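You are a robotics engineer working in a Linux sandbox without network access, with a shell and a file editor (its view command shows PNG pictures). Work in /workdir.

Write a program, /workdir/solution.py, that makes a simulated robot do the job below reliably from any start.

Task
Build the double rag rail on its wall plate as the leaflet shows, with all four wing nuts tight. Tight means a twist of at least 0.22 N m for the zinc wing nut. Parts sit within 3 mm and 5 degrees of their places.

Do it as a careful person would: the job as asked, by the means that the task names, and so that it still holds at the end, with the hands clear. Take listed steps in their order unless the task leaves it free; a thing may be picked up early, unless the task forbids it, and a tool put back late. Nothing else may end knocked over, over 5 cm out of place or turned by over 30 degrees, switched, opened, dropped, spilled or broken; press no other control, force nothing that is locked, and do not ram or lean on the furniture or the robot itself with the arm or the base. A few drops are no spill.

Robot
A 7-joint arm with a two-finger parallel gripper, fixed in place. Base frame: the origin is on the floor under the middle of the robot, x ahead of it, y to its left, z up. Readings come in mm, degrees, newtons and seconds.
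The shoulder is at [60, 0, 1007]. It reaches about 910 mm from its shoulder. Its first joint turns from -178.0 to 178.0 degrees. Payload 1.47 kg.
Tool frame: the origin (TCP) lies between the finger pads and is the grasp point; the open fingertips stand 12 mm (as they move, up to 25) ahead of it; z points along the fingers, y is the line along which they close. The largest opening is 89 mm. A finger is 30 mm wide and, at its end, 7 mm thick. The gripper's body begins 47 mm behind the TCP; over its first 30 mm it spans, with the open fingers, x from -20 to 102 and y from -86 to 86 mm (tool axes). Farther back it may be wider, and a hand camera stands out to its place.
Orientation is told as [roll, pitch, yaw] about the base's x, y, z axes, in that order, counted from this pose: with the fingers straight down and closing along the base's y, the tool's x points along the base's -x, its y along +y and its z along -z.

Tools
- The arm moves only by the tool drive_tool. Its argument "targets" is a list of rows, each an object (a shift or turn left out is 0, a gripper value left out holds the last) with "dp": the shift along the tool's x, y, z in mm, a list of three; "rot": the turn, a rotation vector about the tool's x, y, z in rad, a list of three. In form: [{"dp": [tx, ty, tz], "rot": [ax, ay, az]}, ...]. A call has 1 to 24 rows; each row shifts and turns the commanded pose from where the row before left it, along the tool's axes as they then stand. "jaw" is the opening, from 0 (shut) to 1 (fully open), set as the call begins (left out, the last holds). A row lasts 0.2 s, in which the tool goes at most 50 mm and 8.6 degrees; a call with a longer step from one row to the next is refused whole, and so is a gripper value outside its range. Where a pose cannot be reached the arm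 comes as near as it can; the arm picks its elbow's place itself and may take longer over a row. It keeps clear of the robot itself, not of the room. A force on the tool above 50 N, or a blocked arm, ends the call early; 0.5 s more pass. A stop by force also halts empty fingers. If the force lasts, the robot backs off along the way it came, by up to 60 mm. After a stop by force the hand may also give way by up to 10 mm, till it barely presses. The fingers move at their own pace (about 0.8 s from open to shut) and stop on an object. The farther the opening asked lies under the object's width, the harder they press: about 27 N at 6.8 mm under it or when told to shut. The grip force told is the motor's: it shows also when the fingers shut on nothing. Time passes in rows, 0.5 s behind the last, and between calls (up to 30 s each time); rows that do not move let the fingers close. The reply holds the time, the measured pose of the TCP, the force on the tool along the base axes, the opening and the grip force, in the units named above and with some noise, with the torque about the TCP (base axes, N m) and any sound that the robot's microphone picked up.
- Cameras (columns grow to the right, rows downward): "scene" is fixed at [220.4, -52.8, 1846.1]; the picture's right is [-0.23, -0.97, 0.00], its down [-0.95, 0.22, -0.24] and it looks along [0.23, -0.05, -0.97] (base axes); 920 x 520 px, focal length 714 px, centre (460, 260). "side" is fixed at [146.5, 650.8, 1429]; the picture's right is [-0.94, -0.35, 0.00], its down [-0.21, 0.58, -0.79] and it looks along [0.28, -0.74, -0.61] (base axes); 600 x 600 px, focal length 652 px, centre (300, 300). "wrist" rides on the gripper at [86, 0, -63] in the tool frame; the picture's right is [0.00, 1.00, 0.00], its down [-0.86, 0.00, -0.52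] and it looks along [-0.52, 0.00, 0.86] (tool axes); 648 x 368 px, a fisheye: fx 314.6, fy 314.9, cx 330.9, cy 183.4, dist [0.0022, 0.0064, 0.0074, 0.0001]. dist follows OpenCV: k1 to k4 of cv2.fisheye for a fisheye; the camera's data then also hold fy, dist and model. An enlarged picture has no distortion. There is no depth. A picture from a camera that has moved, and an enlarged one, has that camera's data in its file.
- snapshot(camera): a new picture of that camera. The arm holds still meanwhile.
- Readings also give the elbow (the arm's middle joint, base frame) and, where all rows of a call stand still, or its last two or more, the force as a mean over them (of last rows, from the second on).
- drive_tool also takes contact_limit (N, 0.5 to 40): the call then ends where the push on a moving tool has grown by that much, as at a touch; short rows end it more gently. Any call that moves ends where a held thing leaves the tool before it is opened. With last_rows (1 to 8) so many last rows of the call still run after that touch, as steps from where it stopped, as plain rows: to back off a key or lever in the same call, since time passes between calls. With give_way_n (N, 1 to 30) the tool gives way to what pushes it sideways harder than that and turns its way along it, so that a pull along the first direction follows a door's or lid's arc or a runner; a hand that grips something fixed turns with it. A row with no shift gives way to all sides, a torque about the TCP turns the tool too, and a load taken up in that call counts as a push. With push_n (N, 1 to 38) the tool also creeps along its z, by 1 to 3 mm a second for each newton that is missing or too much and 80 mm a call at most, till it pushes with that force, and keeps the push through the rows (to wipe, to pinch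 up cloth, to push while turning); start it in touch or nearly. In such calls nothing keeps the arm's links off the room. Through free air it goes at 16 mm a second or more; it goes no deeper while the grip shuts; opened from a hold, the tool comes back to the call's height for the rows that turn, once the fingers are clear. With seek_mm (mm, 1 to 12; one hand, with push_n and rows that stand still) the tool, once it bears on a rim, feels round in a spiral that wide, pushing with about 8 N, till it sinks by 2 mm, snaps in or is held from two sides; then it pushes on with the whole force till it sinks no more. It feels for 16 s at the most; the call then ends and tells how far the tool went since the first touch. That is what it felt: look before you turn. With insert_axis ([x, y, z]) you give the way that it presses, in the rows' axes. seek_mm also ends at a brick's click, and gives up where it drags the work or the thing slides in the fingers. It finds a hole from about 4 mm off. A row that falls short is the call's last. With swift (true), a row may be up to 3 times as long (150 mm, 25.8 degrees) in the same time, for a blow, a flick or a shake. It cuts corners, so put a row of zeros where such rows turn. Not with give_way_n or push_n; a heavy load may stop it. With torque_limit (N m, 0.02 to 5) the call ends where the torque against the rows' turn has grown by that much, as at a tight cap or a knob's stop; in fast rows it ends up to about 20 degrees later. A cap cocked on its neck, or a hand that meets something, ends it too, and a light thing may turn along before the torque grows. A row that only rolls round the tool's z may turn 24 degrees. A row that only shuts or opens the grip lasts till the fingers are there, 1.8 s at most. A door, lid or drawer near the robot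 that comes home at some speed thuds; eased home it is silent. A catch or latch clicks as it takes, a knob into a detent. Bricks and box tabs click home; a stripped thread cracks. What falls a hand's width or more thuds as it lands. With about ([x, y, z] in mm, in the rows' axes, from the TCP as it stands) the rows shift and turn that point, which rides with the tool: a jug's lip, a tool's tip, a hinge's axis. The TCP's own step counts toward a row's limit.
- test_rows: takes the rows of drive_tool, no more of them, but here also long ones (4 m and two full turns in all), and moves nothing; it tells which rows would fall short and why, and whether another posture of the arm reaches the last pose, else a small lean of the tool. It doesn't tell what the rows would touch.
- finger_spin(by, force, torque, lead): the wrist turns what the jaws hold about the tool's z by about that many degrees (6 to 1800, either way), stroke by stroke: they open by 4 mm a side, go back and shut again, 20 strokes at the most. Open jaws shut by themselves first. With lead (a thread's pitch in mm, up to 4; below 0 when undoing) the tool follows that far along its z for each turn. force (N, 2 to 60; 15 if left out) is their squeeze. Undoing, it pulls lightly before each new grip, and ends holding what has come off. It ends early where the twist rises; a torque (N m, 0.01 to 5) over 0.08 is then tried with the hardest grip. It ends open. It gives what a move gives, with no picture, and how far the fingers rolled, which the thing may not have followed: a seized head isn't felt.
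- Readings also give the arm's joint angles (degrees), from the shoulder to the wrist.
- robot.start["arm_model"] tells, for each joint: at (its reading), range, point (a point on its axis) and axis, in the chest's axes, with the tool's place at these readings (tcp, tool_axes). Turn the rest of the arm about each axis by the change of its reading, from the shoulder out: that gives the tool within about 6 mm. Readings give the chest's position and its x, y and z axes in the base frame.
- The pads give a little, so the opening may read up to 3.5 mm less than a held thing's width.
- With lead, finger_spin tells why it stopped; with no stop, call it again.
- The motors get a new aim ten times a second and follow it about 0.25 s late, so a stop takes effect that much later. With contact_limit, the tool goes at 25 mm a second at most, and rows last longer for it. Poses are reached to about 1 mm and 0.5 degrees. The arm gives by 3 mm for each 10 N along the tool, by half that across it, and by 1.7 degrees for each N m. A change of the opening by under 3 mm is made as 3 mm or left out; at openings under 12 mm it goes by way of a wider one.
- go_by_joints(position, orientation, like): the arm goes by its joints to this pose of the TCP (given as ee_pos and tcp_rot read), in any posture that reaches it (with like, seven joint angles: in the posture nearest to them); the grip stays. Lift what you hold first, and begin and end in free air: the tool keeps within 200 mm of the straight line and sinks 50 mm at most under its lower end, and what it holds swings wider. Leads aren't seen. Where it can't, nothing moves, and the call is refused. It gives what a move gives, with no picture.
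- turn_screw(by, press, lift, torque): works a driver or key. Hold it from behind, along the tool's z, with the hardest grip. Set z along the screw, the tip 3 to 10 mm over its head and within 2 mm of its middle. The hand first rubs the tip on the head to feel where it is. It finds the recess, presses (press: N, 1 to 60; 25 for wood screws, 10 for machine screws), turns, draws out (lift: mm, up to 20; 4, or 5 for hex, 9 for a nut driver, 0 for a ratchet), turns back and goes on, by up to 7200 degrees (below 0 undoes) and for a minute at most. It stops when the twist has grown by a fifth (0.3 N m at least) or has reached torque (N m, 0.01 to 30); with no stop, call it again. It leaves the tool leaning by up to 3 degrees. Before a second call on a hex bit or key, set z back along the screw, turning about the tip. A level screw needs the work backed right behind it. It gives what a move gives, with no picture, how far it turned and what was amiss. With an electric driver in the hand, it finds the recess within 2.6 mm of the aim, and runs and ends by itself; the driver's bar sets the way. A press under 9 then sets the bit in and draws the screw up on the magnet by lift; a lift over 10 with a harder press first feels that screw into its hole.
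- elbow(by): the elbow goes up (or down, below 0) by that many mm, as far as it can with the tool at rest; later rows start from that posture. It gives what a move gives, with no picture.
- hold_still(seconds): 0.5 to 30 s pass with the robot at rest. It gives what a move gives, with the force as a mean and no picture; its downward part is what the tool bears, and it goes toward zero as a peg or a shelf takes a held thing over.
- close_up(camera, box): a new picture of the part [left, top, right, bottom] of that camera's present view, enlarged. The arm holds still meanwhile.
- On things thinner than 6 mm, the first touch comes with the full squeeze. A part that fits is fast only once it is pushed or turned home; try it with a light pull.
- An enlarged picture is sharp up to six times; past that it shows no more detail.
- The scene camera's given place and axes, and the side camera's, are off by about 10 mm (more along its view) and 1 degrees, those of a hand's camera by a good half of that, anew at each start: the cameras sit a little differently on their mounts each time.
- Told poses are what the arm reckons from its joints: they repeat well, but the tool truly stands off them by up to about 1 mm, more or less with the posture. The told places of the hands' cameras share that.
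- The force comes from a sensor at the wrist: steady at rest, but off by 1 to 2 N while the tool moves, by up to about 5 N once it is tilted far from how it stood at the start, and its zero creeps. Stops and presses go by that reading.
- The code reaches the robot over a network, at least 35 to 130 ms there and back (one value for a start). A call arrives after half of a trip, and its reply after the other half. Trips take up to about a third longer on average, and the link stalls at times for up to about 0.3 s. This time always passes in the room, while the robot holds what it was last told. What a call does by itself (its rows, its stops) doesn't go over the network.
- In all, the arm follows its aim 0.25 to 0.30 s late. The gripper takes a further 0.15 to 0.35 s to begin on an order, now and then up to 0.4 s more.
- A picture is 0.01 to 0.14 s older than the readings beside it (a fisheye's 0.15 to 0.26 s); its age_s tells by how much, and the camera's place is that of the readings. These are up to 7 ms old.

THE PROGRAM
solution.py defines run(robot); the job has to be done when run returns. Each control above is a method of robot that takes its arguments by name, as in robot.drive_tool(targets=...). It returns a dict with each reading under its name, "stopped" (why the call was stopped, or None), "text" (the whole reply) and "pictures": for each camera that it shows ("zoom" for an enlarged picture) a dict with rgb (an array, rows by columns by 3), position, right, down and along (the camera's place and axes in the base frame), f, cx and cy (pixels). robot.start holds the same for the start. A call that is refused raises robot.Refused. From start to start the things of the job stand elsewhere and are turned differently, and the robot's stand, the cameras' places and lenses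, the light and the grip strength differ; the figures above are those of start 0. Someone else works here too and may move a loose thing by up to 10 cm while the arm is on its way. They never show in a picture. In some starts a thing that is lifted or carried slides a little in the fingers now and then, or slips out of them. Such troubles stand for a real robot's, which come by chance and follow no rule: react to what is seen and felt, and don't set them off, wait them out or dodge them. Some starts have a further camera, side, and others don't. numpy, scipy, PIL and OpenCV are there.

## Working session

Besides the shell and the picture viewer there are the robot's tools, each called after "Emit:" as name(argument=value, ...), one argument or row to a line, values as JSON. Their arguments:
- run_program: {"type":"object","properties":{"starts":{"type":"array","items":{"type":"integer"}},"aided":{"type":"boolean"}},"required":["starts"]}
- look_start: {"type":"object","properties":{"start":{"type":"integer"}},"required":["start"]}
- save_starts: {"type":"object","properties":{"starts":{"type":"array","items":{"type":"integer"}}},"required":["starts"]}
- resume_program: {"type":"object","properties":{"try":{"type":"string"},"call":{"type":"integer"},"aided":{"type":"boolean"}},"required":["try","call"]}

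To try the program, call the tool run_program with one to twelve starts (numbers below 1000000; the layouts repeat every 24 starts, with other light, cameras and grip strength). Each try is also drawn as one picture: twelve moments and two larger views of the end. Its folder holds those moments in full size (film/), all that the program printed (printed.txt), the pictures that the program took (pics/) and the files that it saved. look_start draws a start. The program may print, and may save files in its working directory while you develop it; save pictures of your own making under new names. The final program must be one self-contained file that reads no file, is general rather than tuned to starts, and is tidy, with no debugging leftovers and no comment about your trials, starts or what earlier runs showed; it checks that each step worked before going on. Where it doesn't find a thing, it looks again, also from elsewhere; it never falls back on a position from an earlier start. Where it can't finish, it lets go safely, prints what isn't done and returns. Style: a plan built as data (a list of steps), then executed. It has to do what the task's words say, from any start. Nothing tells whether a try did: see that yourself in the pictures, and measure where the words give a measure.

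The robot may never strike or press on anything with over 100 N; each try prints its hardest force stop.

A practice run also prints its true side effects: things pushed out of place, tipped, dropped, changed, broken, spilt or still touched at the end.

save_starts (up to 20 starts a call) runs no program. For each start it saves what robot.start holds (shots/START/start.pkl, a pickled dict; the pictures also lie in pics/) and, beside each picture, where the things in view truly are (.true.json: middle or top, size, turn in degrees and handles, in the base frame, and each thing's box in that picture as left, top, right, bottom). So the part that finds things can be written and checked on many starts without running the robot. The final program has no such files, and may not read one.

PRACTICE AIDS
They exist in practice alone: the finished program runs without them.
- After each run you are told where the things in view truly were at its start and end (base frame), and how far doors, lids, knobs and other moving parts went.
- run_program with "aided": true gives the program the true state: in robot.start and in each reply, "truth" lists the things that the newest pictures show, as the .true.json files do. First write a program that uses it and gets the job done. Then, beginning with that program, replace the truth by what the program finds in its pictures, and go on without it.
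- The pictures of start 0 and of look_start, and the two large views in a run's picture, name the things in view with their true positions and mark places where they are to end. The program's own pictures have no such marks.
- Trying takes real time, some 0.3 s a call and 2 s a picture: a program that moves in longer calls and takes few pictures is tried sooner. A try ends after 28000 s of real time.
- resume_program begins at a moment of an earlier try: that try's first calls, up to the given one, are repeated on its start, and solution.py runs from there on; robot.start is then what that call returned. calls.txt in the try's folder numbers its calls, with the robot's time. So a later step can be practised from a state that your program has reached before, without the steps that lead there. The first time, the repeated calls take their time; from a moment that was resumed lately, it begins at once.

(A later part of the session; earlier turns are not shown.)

View /workdir/tmp/a.png

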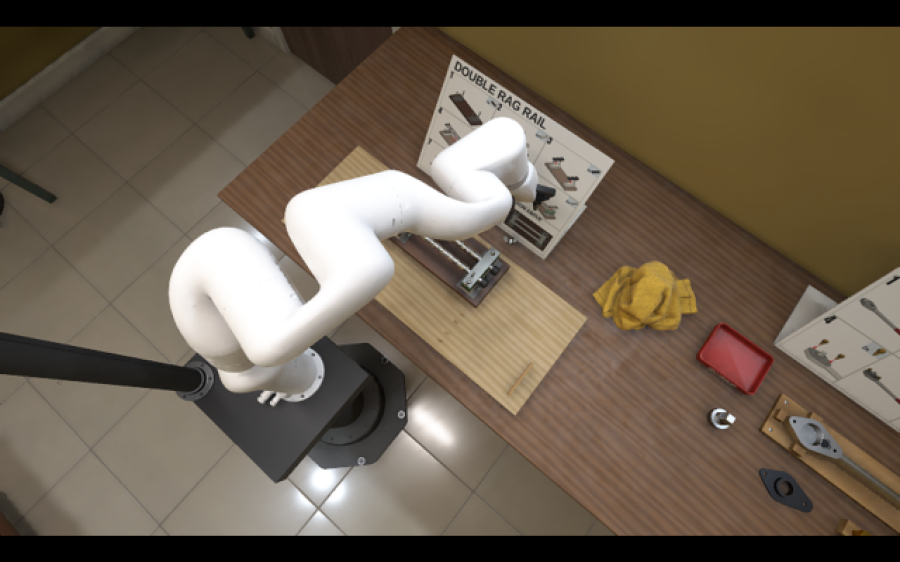

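```bash
cd /workdir && ls && cat tmp/t8.py && wc -l src/*.py && ls runs/039_start128 | head -50
```

```text
__pycache__
log.txt
mk.sh
mkd.sh
mkf.sh
mkr.sh
pics
runs
shots
solution.py
src
src_bak1
src_bak2
src_bak3
src_bak4
src_bak5
start0
tmp
import sys,pickle,types,time; sys.path.insert(0,'/workdir')
from solution import *
np.set_printoptions(precision=1,suppress=True)
K={k.name:k for k in KIT}
for d,tag in (('037_start102',16),('035_start56',16)):
    st=pickle.load(open(f'/workdir/runs/{d}/state_{tag}.pkl','rb'))
    s=Scene(st['board'],st['plate'],[Part(K[n],T,b) for n,T,b in st['parts']],[],Chart(st['chart'],(1200,560),1.5),st['clutter'].astype(np.float32))
    arm=Arm.__new__(Arm); arm.shoulder=np.add(st['start']['chest position'],st['start']['arm_model']['point'][0])
    nut=s.loose(NUT)[0]; tried=[]
    for i in range(5):
        t=time.time(); g=grasps(s,arm,nut,tried,AWKWARD)
        if not g: print('none'); break
        g=g[0]; print(d,i,round(g.cost,1),g.opening.round(),g.bite,arm.polar(g.tool),round(s.room([shift(w)@g.tool for w in 3*spokes(Z,6)],g.opening,nut),1),round(time.time()-t,1)); tried.append(g.hold)
    82 src/10_math.py
   120 src/20_shape.py
   118 src/25_parts.py
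   183 src/30_fit.py
   182 src/40_arm.py
    62 src/45_eye.py
   202 src/50_map.py
   180 src/60_scene.py
    94 src/70_work.py
   170 src/72_find.py
   147 src/75_grasp.py
   290 src/77_handle.py
   173 src/80_build.py
   155 src/85_nut.py
    45 src/88_plan.py
    60 src/base0.py
    29 src/cam0.py
    12 src/d_full.py
     9 src/d_off.py
     8 src/d_res.py
     1 src/d_rng.py
    50 src/dev_log.py
    18 src/dev_rec.py
     2 src/dev_state.py
     7 src/dev_util.py
    20 src/e1.py
    31 src/e10.py
    18 src/e11.py
    36 src/e12.py
    30 src/e2.py
    18 src/e3.py
    39 src/e4.py
    21 src/e5.py
    28 src/e6.py
     7 src/e7.py
    20 src/e8.py
    23 src/e9.py
  2690 total
L003_examine.jpg
L004_examine.jpg
L005_examine.jpg
L006_examine.jpg
L007_examine.jpg
L008_examine.jpg
L009_examine.jpg
L010_examine.jpg
L011_examine.jpg
L012_examine.jpg
L013_examine.jpg
L014_examine.jpg
L015_examine.jpg
L016_examine.jpg
L018_examine.jpg
L020_examine.jpg
L021_examine.jpg
L023_plate.jpg
L024_examine.jpg
L026_examine.jpg
L028_examine.jpg
L029_examine.jpg
L031_hover.jpg
L033_held.jpg
L034_held.jpg
L035_plate.jpg
L038_check.jpg
L040_hover.jpg
L042_held.jpg
L043_held.jpg
L044_plate.jpg
L047_check.jpg
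L049_hover.jpg
L051_held.jpg
L052_held.jpg
L053_plate.jpg
L056_check.jpg
L058_hover.jpg
L060_held.jpg
L061_held.jpg
L062_plate.jpg
L065_check.jpg
L067_hover.jpg
L069_cap.jpg
L070_cap.jpg
L071_plate.jpg
L074_plate.jpg
L075_plate.jpg
L076_bar.jpg
L077_plate.jpg
```

```bash
cd /workdir && cat src/75_grasp.py src/77_handle.py
```

```text
# ---------------------------------------------------------------------------
# Choosing a grasp
# ---------------------------------------------------------------------------

HOVER = 55.0    # from how far the fingers come in
AWKWARD = 12.0  # the cost of a grasp that may well fail
LEANS = [(0, 0), (12, 0), (-12, 0), (0, 12), (0, -12), (24, 0), (-24, 0), (0, 24), (0, -24), (40, 0), (55, 0)]


@dataclass
class Hold:
    """A way to take a part, but for how deep the fingers go and how wide they open."""
    axes: np.ndarray        # of the tool
    centre: np.ndarray      # a point in the middle plane of the pads
    closing: np.ndarray     # the normal of the faces that the pads meet

    def is_like(self, other):
        return norm(self.centre - other.centre) < 7 and np.abs(self.axes - other.axes).max() < 0.14


@dataclass
class Grasp:
    hold: Hold
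    tool: np.ndarray
    opening: float
    width: float
    bite: float
    cost: float


def square_to(closing, down):
    """The tool's axes for closing along one vector and pointing as near along another as can be."""
    down = unit(down - closing * np.dot(down, closing))
    return pose(np.column_stack([np.cross(closing, down), closing, down]))


def long_holds(part):
    """Holds across a block or a bar, with their costs."""
    if part.kind is BAR:
        closing, slides = levelled(part.pose)[:3, 1], (0, -20, 20, -45, 45)
        rolls = {0: 0, -10: 0.1, 10: 0.1, -20: 0.3, 20: 0.3}
    else:
        closing, slides = min(part.pose[:3, 1:3].T, key=lambda axis: abs(axis[2])), (0, -14, 14, -28, 28, -42, 42)
        rolls = {0: 0, -9: 2.0, 9: 2.0, -17: 2.6, 17: 2.6, -25: 3.4, 25: 3.4}
    along = part.pose[:3, 0]
    down = np.cross(along, closing) * -np.sign(np.cross(along, closing)[2])
    for side, pitch, roll, slide in itertools.product((1, -1), (0, -10, 10, -20, 20, -30, 30), rolls, slides):
        axes = square_to(side * closing, down) @ turn(Y * pitch) @ turn(X * roll)
        yield (abs(pitch) / 25 + rolls[roll] + abs(slide) / 50,
               Hold(axes, part.place + along * slide, closing))


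def nut_holds(part):
    """An upright nut is taken by its hub, any other by its wing tips; if need be, anyhow."""
    wings, faces, axis = part.pose[:3, :3].T
    for side, pitch in itertools.product((1, -1), (0, -10, 10, -20, 20, -30, 30, 45)):
        if part.upright:
            yield abs(pitch) / 5, Hold(square_to(side * faces, -axis) @ turn(Y * pitch), part.place, faces)
        if abs(wings[2]) < 0.75:
            for level, swivel, inset in itertools.product((1, 0.5, 0), (0, -12, 12), (8, 5, 0, -5, -8)):
                closing = unit(wings * [1, 1, 1 - level])
                axes = square_to(side * closing, -Z) @ turn(Y * pitch) @ turn(Z * swivel)
                askew = angle_between(closing, wings)
                if askew < 23 and (level == 1 or abs(wings[2]) > 0.1):
                    yield (abs(pitch) / 15 + abs(swivel) / 12 + askew / 60 + abs(inset) / 20 + 8 * part.upright,
                           Hold(axes, part.place + axis * 4.5 + axes[:3, 0] * inset, axes[:3, 1]))
    for angle, (pitch, roll), slide in itertools.product(range(0, 360, 15), LEANS, (0, -9, 9)):
        axes = upright_tool(None, angle) @ turn([roll, pitch, 0])
        askew = min(angle_between(axes[:3, 1], sign * line) for sign in (1, -1) for line in (wings, faces, axis))
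        if askew < 40:
            yield (AWKWARD + askew / 15 + (abs(pitch) + abs(roll)) / 20 + abs(slide) / 15,
                   Hold(axes, part.place + axes[:3, 0] * slide, axes[:3, 1]))


def fit_fingers(scene, part, hold):
    """The best grasp of this hold for which the hand has room, or None; it costs what it falls short of the ideal."""
    skin = (apply(part.pose, part.kind.skin) - hold.centre) @ hold.axes[:3, :3]
    column = skin[np.abs(skin[:, 0]) < 16]
    out = column @ (hold.closing @ hold.axes[:3, :3])
    rim = max(column[side * out > (side * out).max() - 0.35, 2].min() for side in (1, -1))
    for bite in np.arange(part.kind.bite, 2.4 if part.kind is NUT else 3.4, -0.75):
        between = column[column[:, 2] < rim + bite, 1]
        middle, width = (between.max() + between.min()) / 2, np.ptp(between)
        tool = shift(hold.centre) @ hold.axes @ shift([0, middle, rim + bite - tip_reach(width)])
        if scene.room([tool], width, part) < -0.6:
            continue
        for spare in (6.0, 4.0, 2.5) if bite > 5 else (4.0, 2.5):
            way = [tool @ shift(-Z * back) for back in (0, 8, 20, 40, HOVER)]
            if scene.room(way, width + 2 * spare, part) >= 0:
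                shortfall = 4 * (1 - bite / part.kind.bite) ** 2 + (6 - spare) / 8
                return Grasp(hold, tool, width + 2 * spare, width, bite, shortfall)
    return None


def ways_down(kind, grip, width):
    """How a part held like this can be set down on a bare top, as costs and poses of the tool over the spot.

    Right side up is best; it may be let go at some slant, from which it falls to its rest. Else it is
    laid gently on its side, to be taken anew, or stood on its end so that it tips over the right way.
    """
    along, side, up = grip[:3, :3].T
    back = -Z if kind is NUT else unit(along * along[2] - Z)
    rests = [(0, top, 28 if kind is NUT else 40) for top in (up, -up)[:1 + kind.two_sided]]
    rests += [(9, back, 0)]
    if kind is NUT:
        rests += [(cost, apply(turn(along * way * tilt), up), 0) for way in (1, -1)
                  for cost, tilt in ((4.5, 94), (5, 125), (5.3, 145), (6.2, 158))]
    else:
        rests += [(4.5, side, 8), (4.5, -side, 8)]
        rests += [(7, unit(end + 0.25 * up), 0) for end in (along, -along) if not kind.two_sided]
    hand, needed = hand_points(round(width + 10))
    for cost, top, most in rests:
        for slant in np.arange(0, min(most, angle_between(top, back)) + 1, 4):
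            axes = inv(frame(None, apply(turn(unit(np.cross(top, back)) * slant), top), along))
            underside = apply(axes @ grip, kind.skin)[:, 2].min()
            fall = max(0.0, underside - (hand @ axes[2, :3] - needed).min() + 0.1)
            if fall < 3.5:
                lift = Z * (fall - underside) - apply(axes, grip[:3, 3]) * [1, 1, 0]
                yield cost + slant / 20 + fall * (1 if cost else 0.3), shift(lift) @ axes


def grasps(scene, arm, part, tried, most, enough=10):
    """The best grasps for a part, by cost and up to most.

    After tries in vain, holds like those cost more, and so do grasps of a nut that leave no room for error.
    """
    holds = [(cost + 2.5 * strain ** 2 + abs(arm.polar(T)[5]) / 900 + sum(map(hold.is_like, tried)), hold)
             for cost, hold in (nut_holds if part.kind is NUT else long_holds)(part)
             for T in [shift(hold.centre) @ hold.axes @ shift(-Z * 20)]
             for strain in [arm.strain(T)] if strain < 1.15]
    found = []
    for cost, hold in sorted(holds, key=lambda pair: pair[0]):
        if cost >= most or sum(grasp.cost <= cost for grasp in found) >= enough:
            break
        grasp = fit_fingers(scene, part, hold)
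        if grasp:
            if not part.upright:
                ways = ways_down(part.kind, inv(grasp.tool) @ part.pose, grasp.width)
                cost += min((extra for extra, _ in ways), default=AWKWARD)
            if part.kind is NUT and tried:
                astray = [shift(way) @ grasp.tool for way in 3 * spokes(Z, 6)]
                cost += 2.5 * len(tried) * (scene.room(astray, grasp.opening, part) < -0.3)
            grasp.cost += cost
            found.append(grasp)
    return cheapest((grasp.cost, grasp) for grasp in found if grasp.cost < most)


# ---------------------------------------------------------------------------
# Taking parts up and setting them down
# ---------------------------------------------------------------------------

def bar_grip(middle, along):
    """A bar's pose between the pads, with its x axis pointing away from the camera."""
    along = unit(along * [1, 0, 1]) * -np.sign(along[0])
    return frame(middle * [1, 0, 1], along[2] * along - Z, along)


class Handler(Finder):
    def lower(self, goal, slow=6.0, limit=7.0):
        """Moves straight to a pose, the last slow mm gently; returns how far short of it something is in the way."""
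        way = unit(goal[:3, 3] - self.arm.aim[:3, 3])
        limit += 5 * norm(goal[:2, 2])      # the force reads less truly when the tool is tilted
        short = math.inf
        while True:
            poses = straight(self.arm.aim, goal, 1.0)
            if len(poses) > slow + 2:
                near = shift(-way * slow) @ goal
                poses = straight(self.arm.aim, near, 3.5) + straight(near, goal, 1.0)
            if self.arm.drive(poses, contact_limit=limit):
                return 0.0
            before, short = short, max(float(np.dot(goal[:3, 3] - self.arm.pose[:3, 3], way)), 0.0)
            if short < 0.8 or short > before - 0.6 or "leant" in self.arm.reply["text"]:
                return short

    def comes_free(self, limit):
        """Pulls lightly upward; tells whether what the fingers grip comes along."""
        return self.lower(shift(Z * 12) @ self.arm.pose, limit=limit) < 4

    def back_off(self, distance):
        self.arm.line(self.arm.aim @ shift(-Z * distance), 10.0)

    def take_one_of(self, parts, most=AWKWARD):
        """Takes up the first of the parts that the hand can get at; tells whether there is one."""
        for part in parts:
            for grasp in grasps(self.scene, self.arm, part, self.tried, most)[:25]:
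                if self.can_reach(grasp.tool @ shift(-Z * HOVER), grasp.tool):
                    self.tried.append(grasp.hold)
                    self.take(part, grasp)
                    self.sight_held()
                    self.tried.pop()
                    return True
        return False

    def take(self, part, grasp):
        arm = self.arm
        self.scene.parts.remove(part)
        grip = inv(grasp.tool) @ part.pose
        LOG("grasp", f"open {grasp.opening:.0f} width {grasp.width:.0f} bite {grasp.bite} polar {arm.polar(grasp.tool).round()}", 0, grip)
        arm.drive(straight(arm.aim, self.aloft(arm.aim), 30.0), jaw=grasp.opening / FULL_OPENING)
        self.travel(grasp.tool @ shift(-Z * HOVER))
        if part.kind is BAR:
            arm.line(shift(Z * 40) @ arm.aim)
            end = max((-CAP_X, CAP_X), key=lambda x: np.dot(x * part.pose[:3, 0], -grasp.tool[:3, 0]))
            view, slack = self.look_at(apply(part.pose, X * end), 25), (1, 1, 1, 0.3, 0.3, 0.3)
        else:
            view, slack = self.look_at(part.outline, 8), (2, 2, 0.15, 1.5, 1.5, 2)
        T, score = fit(part.kind.shape, part.pose, [view], FINE[1:], slack)
        LOG("hover", part.kind.name, score, T, [view], part.kind.shape, part.pose)
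        if score < FAIR_FIT:
            raise Setback(f"the {part.kind.name} is not where it was")
        if part.kind is NUT and not part.upright and norm(T[:3, 3] - part.place) > 1.3 + 0.3 * len(self.tried):
            raise Setback("the wing nut has rolled")
        if part.kind is not BAR:
            part.pose = T
        tool = shift(T[:3, 3] - apply(grasp.tool, grip[:3, 3])) @ grasp.tool
        arm.reckon()
        arm.trim(tool @ shift(-Z * HOVER))
        deeper = 2.0 if grasp.bite < 6 else 0.0     # a shallow grasp feels for what the part lies on
        if self.lower(tool @ shift(Z * deeper), limit=3.5) > deeper + 1.5:
            self.back_off(HOVER)
            raise Setback(f"the fingers met something beside the {part.kind.name}")
        arm.jaws(0)
        LOG("shut", f"width {arm.opening} force {arm.reply['grip_force']} {arm.reply['contact_force']}", 0, inv(arm.pose) @ part.pose)
        true_grip = arm.opening > 0.55 * grasp.width - 3.5
        if arm.opening > grasp.width + 4 or not (true_grip or part.kind is NUT and arm.opening > 2.5):
            arm.jaws(grasp.opening)
            self.back_off(HOVER)
            raise Setback(f"the fingers missed the {part.kind.name}")
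        self.held, self.grip = part, inv(arm.pose) @ part.pose
        if part.kind is BAR:
            self.grip = bar_grip(self.grip[:3, 3], self.grip[:3, 0])
        if not self.comes_free(7.0):
            raise Setback(f"the {part.kind.name} does not come up")
        self.rise()
        if not true_grip:
            raise Setback(f"the {part.kind.name} turned in the fingers")

    def check_grip(self):
        if self.arm.opening < 2.5:
            raise Setback(f"the {self.held.kind.name} slipped out of the fingers")

    def sight_held(self):
        """Measures how the part sits in the hand; tells whether it was seen."""
        kind = self.held.kind
        self.arm.rest()
        self.check_grip()
        if kind is BAR:
            self.sight_held_bar()
            return True
        expected = self.arm.pose @ self.grip
        view = self.eye.look(apply(expected, corners(kind.size)), 6)
        rolls = [expected @ turn(axis * angle) for axis in (X, Y, Z) for angle in (-21, -14, -7, 7, 14, 21)]
        slack = (8, 8, 8, 10, 10, 10)
        T, score = fit(kind.shape, expected, [view], FINE[1:], slack)
        other, better = best(fits(kind.shape, [expected] + rolls, [view], 8, 19, slack=slack))
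        if better > score + 0.03:
            T, score = other, better
        LOG("held", kind.name, score, inv(view.tool) @ T, [view], kind.shape, self.grip, T)
        if score > FAIR_FIT:
            self.grip = inv(view.tool) @ T
        return score > FAIR_FIT

    def sight_held_bar(self):
        """Looks between the fingers at the bar's farther cap; if plainly seen, it tells how far the bar has slid."""
        pivot = self.grip[:3, 3] - self.grip[:3, 0] * self.grip[0, 3] / self.grip[0, 0]
        centred = self.arm.pose @ pose(self.grip[:3, :3], pivot)
        view = self.eye.look(apply(centred, [X * 35, X * 250]), 20)
        slack = (8, 8, 8, 1.5, 1.5, 1.5)
        _, unmoved = best(fits(CAP, [view.tool @ self.grip], [view], 3, slack=slack))
        T, score = best(fits(CAP, [centred @ shift(X * x) for x in range(-95, 96, 10)], [view], 10, 8, slack=slack))
        cap = apply(inv(view.tool) @ T, X * CAP_X)
        LOG("cap", f"unmoved {unmoved:.2f} vis {view.shows(apply(T, CAP.points)).mean():.2f}", score, shift(cap - apply(self.grip, X * CAP_X)), [view], CAP, None, T)
        plain = score > max(0.68, unmoved + 0.15) and view.shows(apply(T, CAP.points)).mean() > 0.6
        if plain and abs(cap[1]) < 2 and norm(cap - apply(self.grip, X * CAP_X)) > 5:
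            self.grip = bar_grip(cap - unit(cap - pivot) * CAP_X, cap - pivot)

    def let_go(self, spare=5.0, built=False):
        """Opens the fingers and draws them back; the part is noted where it is."""
        part, self.held = self.held, None
        part.pose, part.built = self.arm.pose @ self.grip, built
        self.scene.parts.append(part)
        self.arm.jaws(self.arm.opening + 2 + 2 * spare)
        self.back_off(30)
        return part

    def is_free(self, spot, kind):
        """Whether a level pose is a place on the board with room for a part and for the hand round it."""
        half = np.array([25, 25, 0] if kind is NUT else [kind.size[0] / 2, 20, 0])
        if np.any(np.abs(apply(inv(self.scene.board) @ spot, corners(2 * half))[:, :2]) > BOARD_SIZE[:2] / 2 - 8):
            return False
        space = box_points(Z * 7 - half - [8, 14, 0], Z * 7 + half + [8, 14, 0], 8)
        if kind is NUT:
            space = np.vstack([space] + [spokes(Z, 60) * radius + Z * 55 for radius in (65, 90)])
        return self.scene.distance(apply(spot, space), self.scene.parts).min() > 6.9

    def berths(self):
        """Poses of the tool that set the held part down on a free place of the board, the best and nearest first."""
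        arm, kind = self.arm, self.held.kind
        foot = shift([*arm.shoulder[:2], self.scene.board[2, 3]])

        @functools.lru_cache(maxsize=None)
        def free_spots(reach, yaw):
            spots = (foot @ turn(Z * angle) @ shift(X * reach) for angle in range(-120, 121, 3))
            return [(norm((spot - arm.pose)[:2, 3]) / 400, spot) for spot in spots
                    if self.is_free(spot @ turn(Z * yaw), kind)]

        options = []
        for cost, tool in ways_down(kind, self.grip, arm.opening):
            for reach, yaw in itertools.product(range(300, 626, 25), range(0, 360, 15)):
                turned = turn(Z * yaw) @ tool
                strain = arm.strain(foot @ shift(X * reach) @ turned)
                if strain < 0.8:
                    options += [(cost + 2 * strain + abs(reach - 450) / 400 + far, spot @ turned)
                                for far, spot in free_spots(reach, 0 if kind is NUT else yaw % 180)]
        return cheapest(options)

    def set_down(self):
        """Sets the held part down on a free place of the board, and returns it."""
        roomy = (T for T in self.berths() if self.scene.room(
            [T, T @ shift(-Z * 30), shift(Z * 30) @ T, shift(Z * 70) @ T], self.arm.opening + 10) >= -0.1)
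        for T in itertools.islice(roomy, 40):
            above = shift(Z * 28) @ T
            if self.can_reach(above, T):
                LOG("berth", str(self.arm.polar(T).round()), 0, T @ self.grip)
                self.travel(above)
                self.arm.trim(above)
                self.lower(shift(-Z * 3) @ T, limit=3.0)
                LOG("short", "", self.arm.pose[2, 3] - T[2, 3], self.arm.pose @ self.grip)
                return self.let_go(3.0)
        raise Setback(f"there is no place to set the {self.held.kind.name} down")

    def ways_out(self, part):
        """Shifts along which a part can slide over what it lies on; those to the freest places come first."""
        scene, others = self.scene, self.scene.others(part)
        skin = apply(part.pose, part.kind.skin[::7])
        slab = skin * [1, 1, 0] + Z * (skin[:, 2].min() + 7)
        funnel = np.vstack([slab[::9] + out * radius + Z * height for out in spokes(Z, 12)
                            for radius, height in ((12, 0), (24, 0), (45, 30), (70, 55), (95, 70))])
        options = []
        for angle, length in itertools.product(range(0, 360, 15), (25, 50, 90, 140, 200)):
            way = bearing(heading(scene.plate[:3, 0]) + angle) * length
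            track = np.vstack([slab + way * share for share in np.linspace(0, 1, length // 5)[1:]])
            x, y, _ = apply(inv(scene.board), part.place + way)
            if scene.distance(track, others).min() > -1 and y > 15 - BOARD_SIZE[1] / 2 and abs(x) < 470:
                options.append((np.mean(scene.distance(funnel + way, others) < 6) + length / 4000, way))
        return cheapest(options)

    def pushers(self, part, way):
        """Poses of the tool from which the shut fingers have room to push a part along that way."""
        skin, ahead = apply(part.pose, part.kind.skin), unit(way)
        floor, top = skin[:, 2].min(), skin[:, 2].max()
        levels = [level for level in (floor + 2.5, BOARD_Z + 2) if floor + 2 < level < top - 1]
        for (pitch, roll), yaw, level, aside in itertools.product(LEANS, range(0, 360, 90), levels, (0, -5, 5)):
            axes = upright_tool(None, heading(way) + yaw) @ turn([roll, pitch, 0])
            points = apply(axes, hand_points(0)[0])
            tips = points[points[:, 2] < points[:, 2].min() + 12]
            back = (tips @ ahead).max() - ((skin - part.place) @ ahead).min() + 3
            place = (part.place - tips.mean(0) + ahead * (tips.mean(0) @ ahead - back)) * [1, 1, 0]
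            tool = shift(place + np.cross(Z, ahead) * aside + Z * (level - tips[:, 2].min())) @ axes
            path = [shift(way * share) @ tool for share in np.linspace(0, 1, 2 + int(norm(way) / 12))]
            exits = [T @ shift(-Z * up) for T in (tool, path[-1]) for up in (10, 25, HOVER)]
            if self.arm.strain(tool) < 1 and all(self.scene.room([T], 0, part) >= 0 for T in path + exits):
                yield tool

    def shove(self, part, most):
        """Pushes a part to where it can be taken at no more than that cost; tells whether there is a way."""
        rest = replace(self.scene, parts=self.scene.others(part))
        for way in self.ways_out(part):
            tools = list(itertools.islice(self.pushers(part, way), 3))
            there = Part(part.kind, shift(way) @ part.pose)
            if not tools or most < math.inf and not grasps(rest, self.arm, there, [], most, 1):
                continue
            for tool in tools:
                if self.can_reach(tool @ shift(-Z * HOVER), tool, shift(way) @ tool):
                    LOG("shove", str(way), 0, tool)
                    self.rise()
                    self.arm.jaws(0)
                    self.travel(tool @ shift(-Z * HOVER))
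                    self.arm.trim(self.arm.aim)
                    if self.lower(tool, limit=4.0) < 2:
                        short = self.lower(shift(way) @ tool, limit=5.0)
                        part.pose = shift(way - unit(way) * (3 + short)) @ part.pose
                    self.back_off(HOVER)
                    return True
        return False

    def make_room(self, part):
        """Brings a part, or else a loose neighbour, to a freer place by the surest means; tells whether it could."""
        skin = apply(part.pose, part.kind.skin)
        gaps = [(box_distance(skin, other.pose, other.kind.size).min(), other)
                for other in self.scene.others(part) if not other.built]
        for most in (AWKWARD, math.inf):
            if self.take_one_of([part] + cheapest(pair for pair in gaps if pair[0] < 30), most):
                self.find_again(self.set_down())
                return True
            if self.shove(part, most):
                self.find_again(part)
                return True
        return False

    def free_hand(self):
        """Sets down what the fingers hold, lets go of what they grip, and lifts them clear."""
        arm = self.arm
        arm.rest()
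        if self.held and arm.opening >= 2.5 and self.comes_free(5.0):
            self.rise()
            self.sight_held()
            self.scene.parts.remove(self.set_down())
        if self.held:
            self.scene.lost.append(Part(self.held.kind, arm.pose @ self.grip))
            self.held = None
        if arm.opening >= 2.5 and arm.reply["grip_force"] > 5:
            arm.jaws(arm.opening + 10)
        self.rise(20)

    def recover(self):
        """Frees the hand and looks at the table anew."""
        self.free_hand()
        if self.scene.board is not None:
            self.arm.jaws(FULL_OPENING)
            views = self.tiles(self.scene.board)
            self.find_plate_again(views)
            self.take_stock(views)

    def stand_clear(self):
        """Leaves the hand empty, open and well above the table."""
        arm = self.arm
        try:
            self.free_hand()
        except (Setback, arm.robot.Refused):
            if self.held:
                self.lower(shift(Z * (TABLE_Z - arm.aim[2, 3])) @ arm.aim, limit=4.0)
                self.let_go()
        self.rise(50)
        arm.jaws(FULL_OPENING)
```

```bash
cd /workdir && cat src/50_map.py src/60_scene.py
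```

```text
# ---------------------------------------------------------------------------
# Finding things on a map of the table, seen from above
# ---------------------------------------------------------------------------

class Chart:
    """A grid of square cells laid level in the base frame, with its middle at the origin of a pose."""

    def __init__(self, T, size, cell):
        self.T, self.cell = T, cell
        self.shape = (round(size[1] / cell), round(size[0] / cell))
        self.middle = (np.array(self.shape[::-1]) - 1) / 2
        self.points = self.place(np.stack(np.indices(self.shape)[::-1], -1))

    def place(self, px):
        flat = (np.asarray(px) - self.middle) * self.cell
        return apply(self.T, np.concatenate([flat, np.zeros_like(flat[..., :1])], -1))

    def pixels(self, points):
        return apply(inv(self.T), points)[..., :2] / self.cell + self.middle

    def paint(self, image, points, value, grow=0.0):
        """Fills the outline of the points, grown by so many mm."""
        hull = cv2.convexHull(self.pixels(points).round().astype(np.int32))
        cv2.fillConvexPoly(image, hull, value)
        if grow:
            cv2.polylines(image, [hull], True, value, max(1, round(2 * grow / self.cell)))

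    def matches(self, layers, rate, angles, apart, count, border=cv2.BORDER_CONSTANT):
        """The best places for a pattern, as (score, pose).

        rate(mean) gives the pattern's score everywhere; mean(layer, x, y, length, width) is that
        layer's mean over a rectangle in the pattern's own frame.
        """
        side = int(math.hypot(*self.shape))
        top, top_angle = np.full(self.shape, -1e9, np.float32), np.zeros(self.shape)
        for angle in angles:
            warp = cv2.getRotationMatrix2D(tuple(self.middle), angle, 1.0)
            warp[:, 2] += side / 2 - self.middle
            turned = [cv2.warpAffine(layer, warp, (side, side), borderMode=border) for layer in layers]

            def mean(layer, x, y, length, width):
                box = cv2.blur(turned[layer], tuple(round(n / self.cell) // 2 * 2 + 1 for n in (length, width)))
                return np.roll(box, (-round(y / self.cell), -round(x / self.cell)), (0, 1))

            score = cv2.warpAffine(rate(mean), warp, self.shape[::-1], flags=cv2.WARP_INVERSE_MAP | cv2.INTER_LINEAR)
            top_angle[score > top] = angle
            top = np.maximum(top, score)
        found = []
        for _ in range(count):
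            row, column = np.unravel_index(top.argmax(), self.shape)
            T = shift(self.place([column, row])) @ turn(Z * (heading(self.T[:3, 0]) + top_angle[row, column]))
            found.append((float(top[row, column]), T))
            self.paint(top, apply(T, corners(apart)), -1e9)
        return found


def contrast(mean, layer, length, width, band):
    """How much more of a layer lies in a rectangle than in a band round it."""
    inner, outer = length * width, (length + 2 * band) * (width + 2 * band)
    inside = mean(layer, 0, 0, length, width)
    return inside - (mean(layer, 0, 0, length + 2 * band, width + 2 * band) * outer - inside * inner) / (outer - inner)


def hues(rgb):
    """Colours as green over red, blue over green, and brightness, all in logarithms."""
    red, green, blue = np.moveaxis(np.log(rgb + 3.0), -1, 0)
    return np.stack([green - red, blue - green, green], -1)


def likeness(hue, model, tolerance):
    return np.exp(-0.5 * np.sum(((hue - model) / tolerance) ** 2, -1)).astype(np.float32)


TABLE_HUE = np.array([-0.12, 0.0, -0.37])     # measured from the board's, as are all hues below
WOOD_TOLERANCE = np.array([0.045, 0.08, 0.4])


def find_board(view, around):
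    """The likeliest pose of the board before a point: a light patch of its size in the darker table top."""
    chart = Chart(shift([around[0] + 350, around[1], BOARD_Z]), (1200, 1800), 8.0)
    hue = hues(view.sample(cv2.blur(view.rgb, (5, 5)), view.pixels(chart.points)))
    seen = view.shows(chart.points.reshape(-1, 3)).reshape(chart.shape)
    cv2.setRNGSeed(0)
    _, _, shades = cv2.kmeans((hue[seen] / WOOD_TOLERANCE).astype(np.float32), 20, None,
                              (cv2.TERM_CRITERIA_MAX_ITER, 20, 0), 2, cv2.KMEANS_PP_CENTERS)
    length, width = BOARD_SIZE[:2]

    def rate(mean):
        light = np.maximum(contrast(mean, 0, length, width, 16) + contrast(mean, 0, length, width, 48), 0)
        dark = np.maximum(-contrast(mean, 1, length, width, 16) - contrast(mean, 1, length, width, 48), 0)
        return np.sqrt(light * dark) + light / 4

    found = []
    for shade in shades * WOOD_TOLERANCE:
        layers = [likeness(hue, shade + offset, WOOD_TOLERANCE) * seen for offset in (0, TABLE_HUE)]
        found += chart.matches(layers, rate, np.arange(0, 180, 3.0), (0, 0, 0), 1)
    return max(found, key=lambda match: match[0])


def mosaic(chart, views):
    """The chart's colours, each cell from the view that looks most steeply on it, and which cells are seen."""
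    points = chart.points.reshape(-1, 3)
    steepness = np.array([unit(view.camera[:3, 3] - points)[:, 2] * view.shows(points) for view in views])
    colours = np.array([view.sample(view.rgb, view.pixels(chart.points)).reshape(-1, 3) for view in views])
    rgb = colours[steepness.argmax(0), np.arange(len(points))]
    return rgb.reshape(*chart.shape, 3), steepness.max(0).reshape(chart.shape) > 0


def ramp(values, low, high):
    return np.clip((values - low) / (high - low), 0, 1).astype(np.float32)


def disc(diameter):
    return cv2.getStructuringElement(cv2.MORPH_ELLIPSE, (round(diameter) // 2 * 2 + 1,) * 2)


class Survey:
    """The board and the table round it, sorted by colour."""

    def __init__(self, views, board):
        self.chart = chart = Chart(board @ shift([0, 30, 5]), (1200, 560), 1.5)
        rgb, seen = mosaic(chart, views)
        local = apply(inv(board), chart.points)[..., :2]
        beyond = (np.abs(local) - BOARD_SIZE[:2] / 2).max(-1)
        hue = hues(rgb)
        hue -= np.median(hue[seen & (beyond < -10)], 0)
        tint = (hue[..., 0] - TABLE_HUE[0] * (beyond > 3)).astype(np.float32)
        self.green = ramp(hue[..., 0], 0.28, 0.4)
        self.dark = ramp(hue[..., 2], -0.15, -0.55)
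        self.cloth = (hue[..., 1] < -0.4) & (hue[..., 0] < 0.15) & seen
        self.bulky = self.big_patches(((tint > 0.15) | self.cloth | ~seen) & (local[..., 1] > 0) & (beyond > 8))
        self.bulky &= local[..., 1] > BOARD_SIZE[1] / 2
        self.steel = ramp(tint, 0.04, 0.1) * (1 - self.green)
        self.table_edge = self.near_edge(1 - ramp(tint, 0.05, 0.12))
        free = seen & (cv2.dilate(self.bulky, disc(7)) == 0) & (np.abs(local[..., 0]) < 540)
        free &= apply(inv(self.table_edge), chart.points)[..., 1] > 1
        sheen = cv2.morphologyEx(cv2.blur(tint * free, (5, 5)), cv2.MORPH_OPEN, disc(41))
        self.grey = ramp(tint - np.maximum(cv2.blur(sheen, (9, 9)), 0), 0.04, 0.1) * (1 - self.green) * free
        self.green *= free
        steps = cv2.morphologyEx(hue[..., 2].astype(np.float32), cv2.MORPH_GRADIENT, disc(3))
        self.busy = ramp(steps, 0.12, 0.35) * free * np.where(np.abs(beyond) < 4, 0.4, 1).astype(np.float32)

    @staticmethod
    def big_patches(mask):
        """The parts of a mask that are wider than any part of the kit, with their small holes filled."""
        _, labels, stats, _ = cv2.connectedComponentsWithStats((~mask).astype(np.uint8), connectivity=4)
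        filled = (mask | (stats[labels, cv2.CC_STAT_AREA] < 9000)).astype(np.uint8)
        return cv2.dilate(cv2.morphologyEx(filled, cv2.MORPH_OPEN, disc(36)), disc(11)) & filled

    def near_edge(self, wood):
        def rate(mean):
            return mean(0, 0, 12, 900, 21) - mean(0, 0, -12, 900, 21)

        local = apply(inv(self.chart.T), self.chart.points)
        wood[(local[..., 1] > -150) | (np.abs(local[..., 0]) > 450)] = 1
        return self.chart.matches([wood], rate, np.arange(-6, 6.1, 0.5), (0, 0, 0), 1, cv2.BORDER_REPLICATE)[0][1]

    def clutter(self):
        """The height to keep above: big things behind the board are taken to rise steeply from their rims."""
        cloth = cv2.dilate(self.cloth.astype(np.uint8), disc(9)) > 0
        rise = [np.minimum(2.2 * self.chart.cell * cv2.distanceTransform(mask, cv2.DIST_L2, 5), top)
                for mask, top in ((self.bulky, 80), (self.bulky & ~cloth, 270))]
        return TABLE_Z + np.maximum(*rise)

    def plate(self):
        def rate(mean):
            feet = [mean(0, x, 0, 50, 110) for x in (-STUD_X, STUD_X)]
            return np.minimum(*feet) - mean(0, 0, 0, 150, 110) + contrast(mean, 1, *PLATE_SIZE[:2], 10)

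        _, T = self.chart.matches([self.steel, self.dark], rate, np.arange(0, 180, 2.0), (0, 0, 0), 1)[0]
        return shift(Z * (BOARD_Z - T[2, 3])) @ T

    def strike(self, points, views):
        """Leaves a thing that is accounted for out of all further searches."""
        eye = min((view.camera[:3, 3] for view in views), key=lambda place: norm(place - points.mean(0)))
        cast = eye + (points - eye) * ((self.chart.T[2, 3] - eye[2]) / (points[:, 2:] - eye[2]))
        for layer in (self.green, self.grey, self.busy):
            self.chart.paint(layer, np.vstack([points, cast]), 0.0, 2.5)

    def spots(self, colour, count):
        """Where things of this colour seem to lie, as level poses."""
        def block(mean):
            return contrast(mean, 0, 112, 24, 9)

        def bar(mean):
            caps = np.minimum(mean(1, -CAP_X, 0, 12, 14), mean(1, CAP_X, 0, 12, 14))
            return contrast(mean, 0, 290, 9, 12) * (0.5 + 0.5 * caps)

        def small(mean):
            grey, busy = (np.maximum(contrast(mean, layer, 36, 21, 8), 0) for layer in (0, 1))
            return np.sqrt(grey * busy)

        layers, rate, step, apart, least = {
            "green": ([self.green], block, 5, (150, 36, 0), 0.3),
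            "black": ([self.grey * self.dark], block, 5, (150, 36, 0), 0.3),
            "pale": ([self.grey * (1 - self.dark)], block, 5, (150, 36, 0), 0.3),
            "capped": ([self.grey, self.dark], bar, 1.5, (400, 30, 0), 0.25),
            "small": ([self.grey, self.busy], small, 30, (56, 40, 0), 0.12)}[colour]
        return [T for score, T in self.chart.matches(layers, rate, np.arange(0, 180, step), apart, count)
                if score > least]


# ---------------------------------------------------------------------------
# What is known of the table
# ---------------------------------------------------------------------------

NEAR, WIDE = 14.0, 38.0     # how far round a spot a part is sought, at first and then


@dataclass(eq=False)
class Part:
    kind: Kind
    pose: np.ndarray
    built: bool = False

    @property
    def place(self):
        return self.pose[:3, 3]

    @property
    def outline(self):
        return apply(self.pose, corners(self.kind.size))

    @property
    def upright(self):
        up = abs(self.pose[2, 2]) if self.kind.two_sided else self.pose[2, 2]
        return self.kind is BAR or up > (0.9 if self.kind is NUT else 0.75)

    def boxes(self):
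        if self.kind is BAR:
            level = levelled(self.pose)
            return [(level, (292, 14, 14))] + [(level @ shift(X * x), (18, 22, 22)) for x in (-CAP_X, CAP_X)]
        return [(self.pose, self.kind.size)]


def count(kind, parts):
    return sum(part.kind is kind for part in parts)


@dataclass
class Scene:
    board: np.ndarray = None    # middle of the board's top, y away from the robot
    plate: np.ndarray = None    # middle of the plate's underside, y away from the robot
    parts: list = field(default_factory=list)
    lost: list = field(default_factory=list)    # parts gone astray, where they were last known
    chart: Chart = None
    clutter: np.ndarray = None  # on the chart: the height to keep above other things

    def loose(self, kind):
        return [part for part in self.parts if part.kind is kind and not part.built]

    def built_at(self, kind, spot):
        """The part of this kind that is built in at a spot of the plate, or None."""
        place = apply(self.plate, [*spot, kind.level])
        return next((part for part in self.parts
                     if part.built and part.kind is kind and norm((part.place - place)[:2]) < 15), None)

    def lose(self, part):
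        self.parts.remove(part)
        self.lost.append(Part(part.kind, part.pose))

    def move_plate(self, T):
        for part in self.parts:
            if part.built:
                part.pose = T @ inv(self.plate) @ part.pose
        self.plate = T

    def boxes(self, parts):
        """The board, the plate and these parts as (pose, size)."""
        found = [box for part in parts for box in part.boxes()]
        if self.board is not None:
            found.append((self.board @ shift(-Z * BOARD_SIZE[2] / 2), BOARD_SIZE))
            found += [(self.board @ shift(place), size) for place, size in BOARD_RESTS]
        if self.plate is not None:
            found.append((self.plate @ shift(Z * PLATE_SIZE[2] / 2), PLATE_SIZE))
            for x in (-STUD_X, STUD_X):
                found.append((self.plate @ shift([x, 0, FOOT_TOP / 2]), (55, 115, FOOT_TOP)))
                found += [(self.plate @ shift([x, y, STUD_TOP / 2]), (8, 8, STUD_TOP)) for y in (-STUD_Y, STUD_Y)]
        return found

    def others(self, part):
        return [other for other in self.parts if other is not part]

    def solids(self, without=None, plate=True):
        """What may hide a thing from the camera."""
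        things = [(BOARD, self.board), (PLATE, self.plate if plate else None)]
        things += [(part.kind.shape, part.pose) for part in self.others(without)]
        return [solid for shape, T in things if T is not None for solid in shape.solids_at(T)]

    def over_clutter(self, points):
        if self.clutter is None:
            return points[:, 2] - TABLE_Z
        px = np.clip(self.chart.pixels(points).round().astype(int), 0, np.array(self.chart.shape[::-1]) - 1)
        return points[:, 2] - self.clutter[px[:, 1], px[:, 0]]

    def distance(self, points, parts, far=40.0):
        """How far each point is from the table, the board, the plate or one of these parts, up to far."""
        nearest = np.minimum(self.over_clutter(points), far)
        low, high = points.min(0) - far, points.max(0) + far
        for T, size in self.boxes(parts):
            extent = np.abs(T[:3, :3]) @ size / 2
            if np.all(T[:3, 3] + extent > low) and np.all(T[:3, 3] - extent < high):
                nearest = np.minimum(nearest, box_distance(points, T, size))
        return nearest

    def room(self, tools, opening, without=None):
        """The room that the hand has to spare at the worst of these poses."""
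        points, needed = hand_points(round(opening))
        return min((self.distance(apply(T, points), self.others(without), 25.0) - needed).min() for T in tools)

    def floor_at(self, point):
        """The height of the table, the board or what is built, whichever is uppermost at a point."""
        line = point * [1, 1, 0] + np.outer(TABLE_Z + np.arange(120), Z)
        return TABLE_Z + np.argmax(self.distance(line, [part for part in self.parts if part.built]) > 0)

    def grounded(self, T, colour):
        """The level pose at which a part would come to lie at this place; a bar rests on both its halves."""
        spot, reaches = flat(T), range(0, 141 if colour == BAR.colour else 1, 10)
        floors = [max(self.floor_at(apply(spot, X * side * x)) for x in reaches) for side in (-1, 1)]
        return shift(Z * (np.mean(floors) + 6 - spot[2, 3])) @ spot

    def sunk(self, points):
        """How deep the points reach into the table or the board."""
        in_board = -box_distance(points, self.board @ shift(-Z * 50), BOARD_SIZE + Z * (100 - BOARD_SIZE[2]))
        return max(in_board.max(), TABLE_Z - points[:, 2].min())

    def weigh(self, kind, T, score, views):
        """The part that a fit shows, and its score less what speaks against it: it floats, sinks in or is hidden."""
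        skin = apply(T, kind.skin)
        afloat = self.distance(skin, self.parts).min()
        in_sight = np.mean([view.shows(apply(T, kind.shape.points)) for view in views])
        score = (score * min(1.0, in_sight / 0.6) - 0.03 * np.clip(abs(afloat) - 2.5, 0, 4)
                 - 0.06 * max(0.0, self.sunk(skin) - 2.5))
        return Part(kind, shift(-Z * afloat) @ T if abs(afloat) < 2 else T), score

    def identify(self, colour, spot, views, radius):
        """The part of this colour that the views show best near a level pose, and how well they show it."""
        found, built = [], [part for part in self.parts if part.built]
        for kind in (kind for kind in KIT if kind.colour == colour and count(kind, built) < KIT[kind]):
            guesses = [spot @ attitude for attitude in attitudes(kind, radius > NEAR)]
            if kind is BAR:
                guesses.append(between_caps(spot, views, radius + 10))
            keep = 20 if kind is NUT or radius > NEAR else 8
            found += [self.weigh(kind, T, score, views) for T, score in fits(kind.shape, guesses, views, radius, keep)]
        return best(found)


@functools.lru_cache(maxsize=None)
def attitudes(kind, anyhow):
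    """Ways in which a loose part may lie, to start fits from."""
    if kind is NUT:
        return [turn(Z * yaw) @ turn(X * tilt) @ turn(Z * spin) for tilt in range(0, 181, 20)
                for yaw in np.linspace(0, 360, max(1, round(18 * math.sin(math.radians(tilt)))), endpoint=False)
                for spin in range(0, 180, 20)]
    if kind is BAR:
        return [turn([0, pitch, yaw]) for pitch in (range(-18, 19, 2) if anyhow else (0, -2, 2))
                for yaw in (np.arange(-9, 9.1, 1.5) if anyhow else (0, -1.5, 1.5))]
    rolls = (0, -22, 22, 90) + (() if kind.two_sided else (-90, 180)) + ((-45, 45) if anyhow else ())
    yaws, pitches = (range(-24, 25, 8), range(-45, 46, 9)) if anyhow else ((0,), (0, -9, 9))
    return [turn(Z * yaw) @ turn(Y * pitch) @ turn(X * roll) for yaw in yaws for pitch in pitches for roll in rolls]


def between_caps(spot, views, radius):
    """A bar's pose from its two caps, each sought on its own."""
    a, b = (apply(sighted(CAP, spot @ turn(Z * yaw), views, radius)[1], X * CAP_X) for yaw in (0, 180))
    return levelled(pose(np.column_stack([unit(a - b), Y, Z]), (a + b) / 2))


def levelled(T):
    """The pose rolled about its x axis till its y axis is level."""
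    return frame(T[:3, 3], Z - T[2, 0] * T[:3, 0], T[:3, 0])


def flat(T):
    return shift(T[:3, 3]) @ turn(Z * heading(T[:3, 0]))


def facing_away(T):
    """A pose that is the same turned by half a turn, with its y away from the robot."""
    return T if np.dot(T[:2, 1], T[:2, 3]) > 0 else T @ turn(Z * 180)
```

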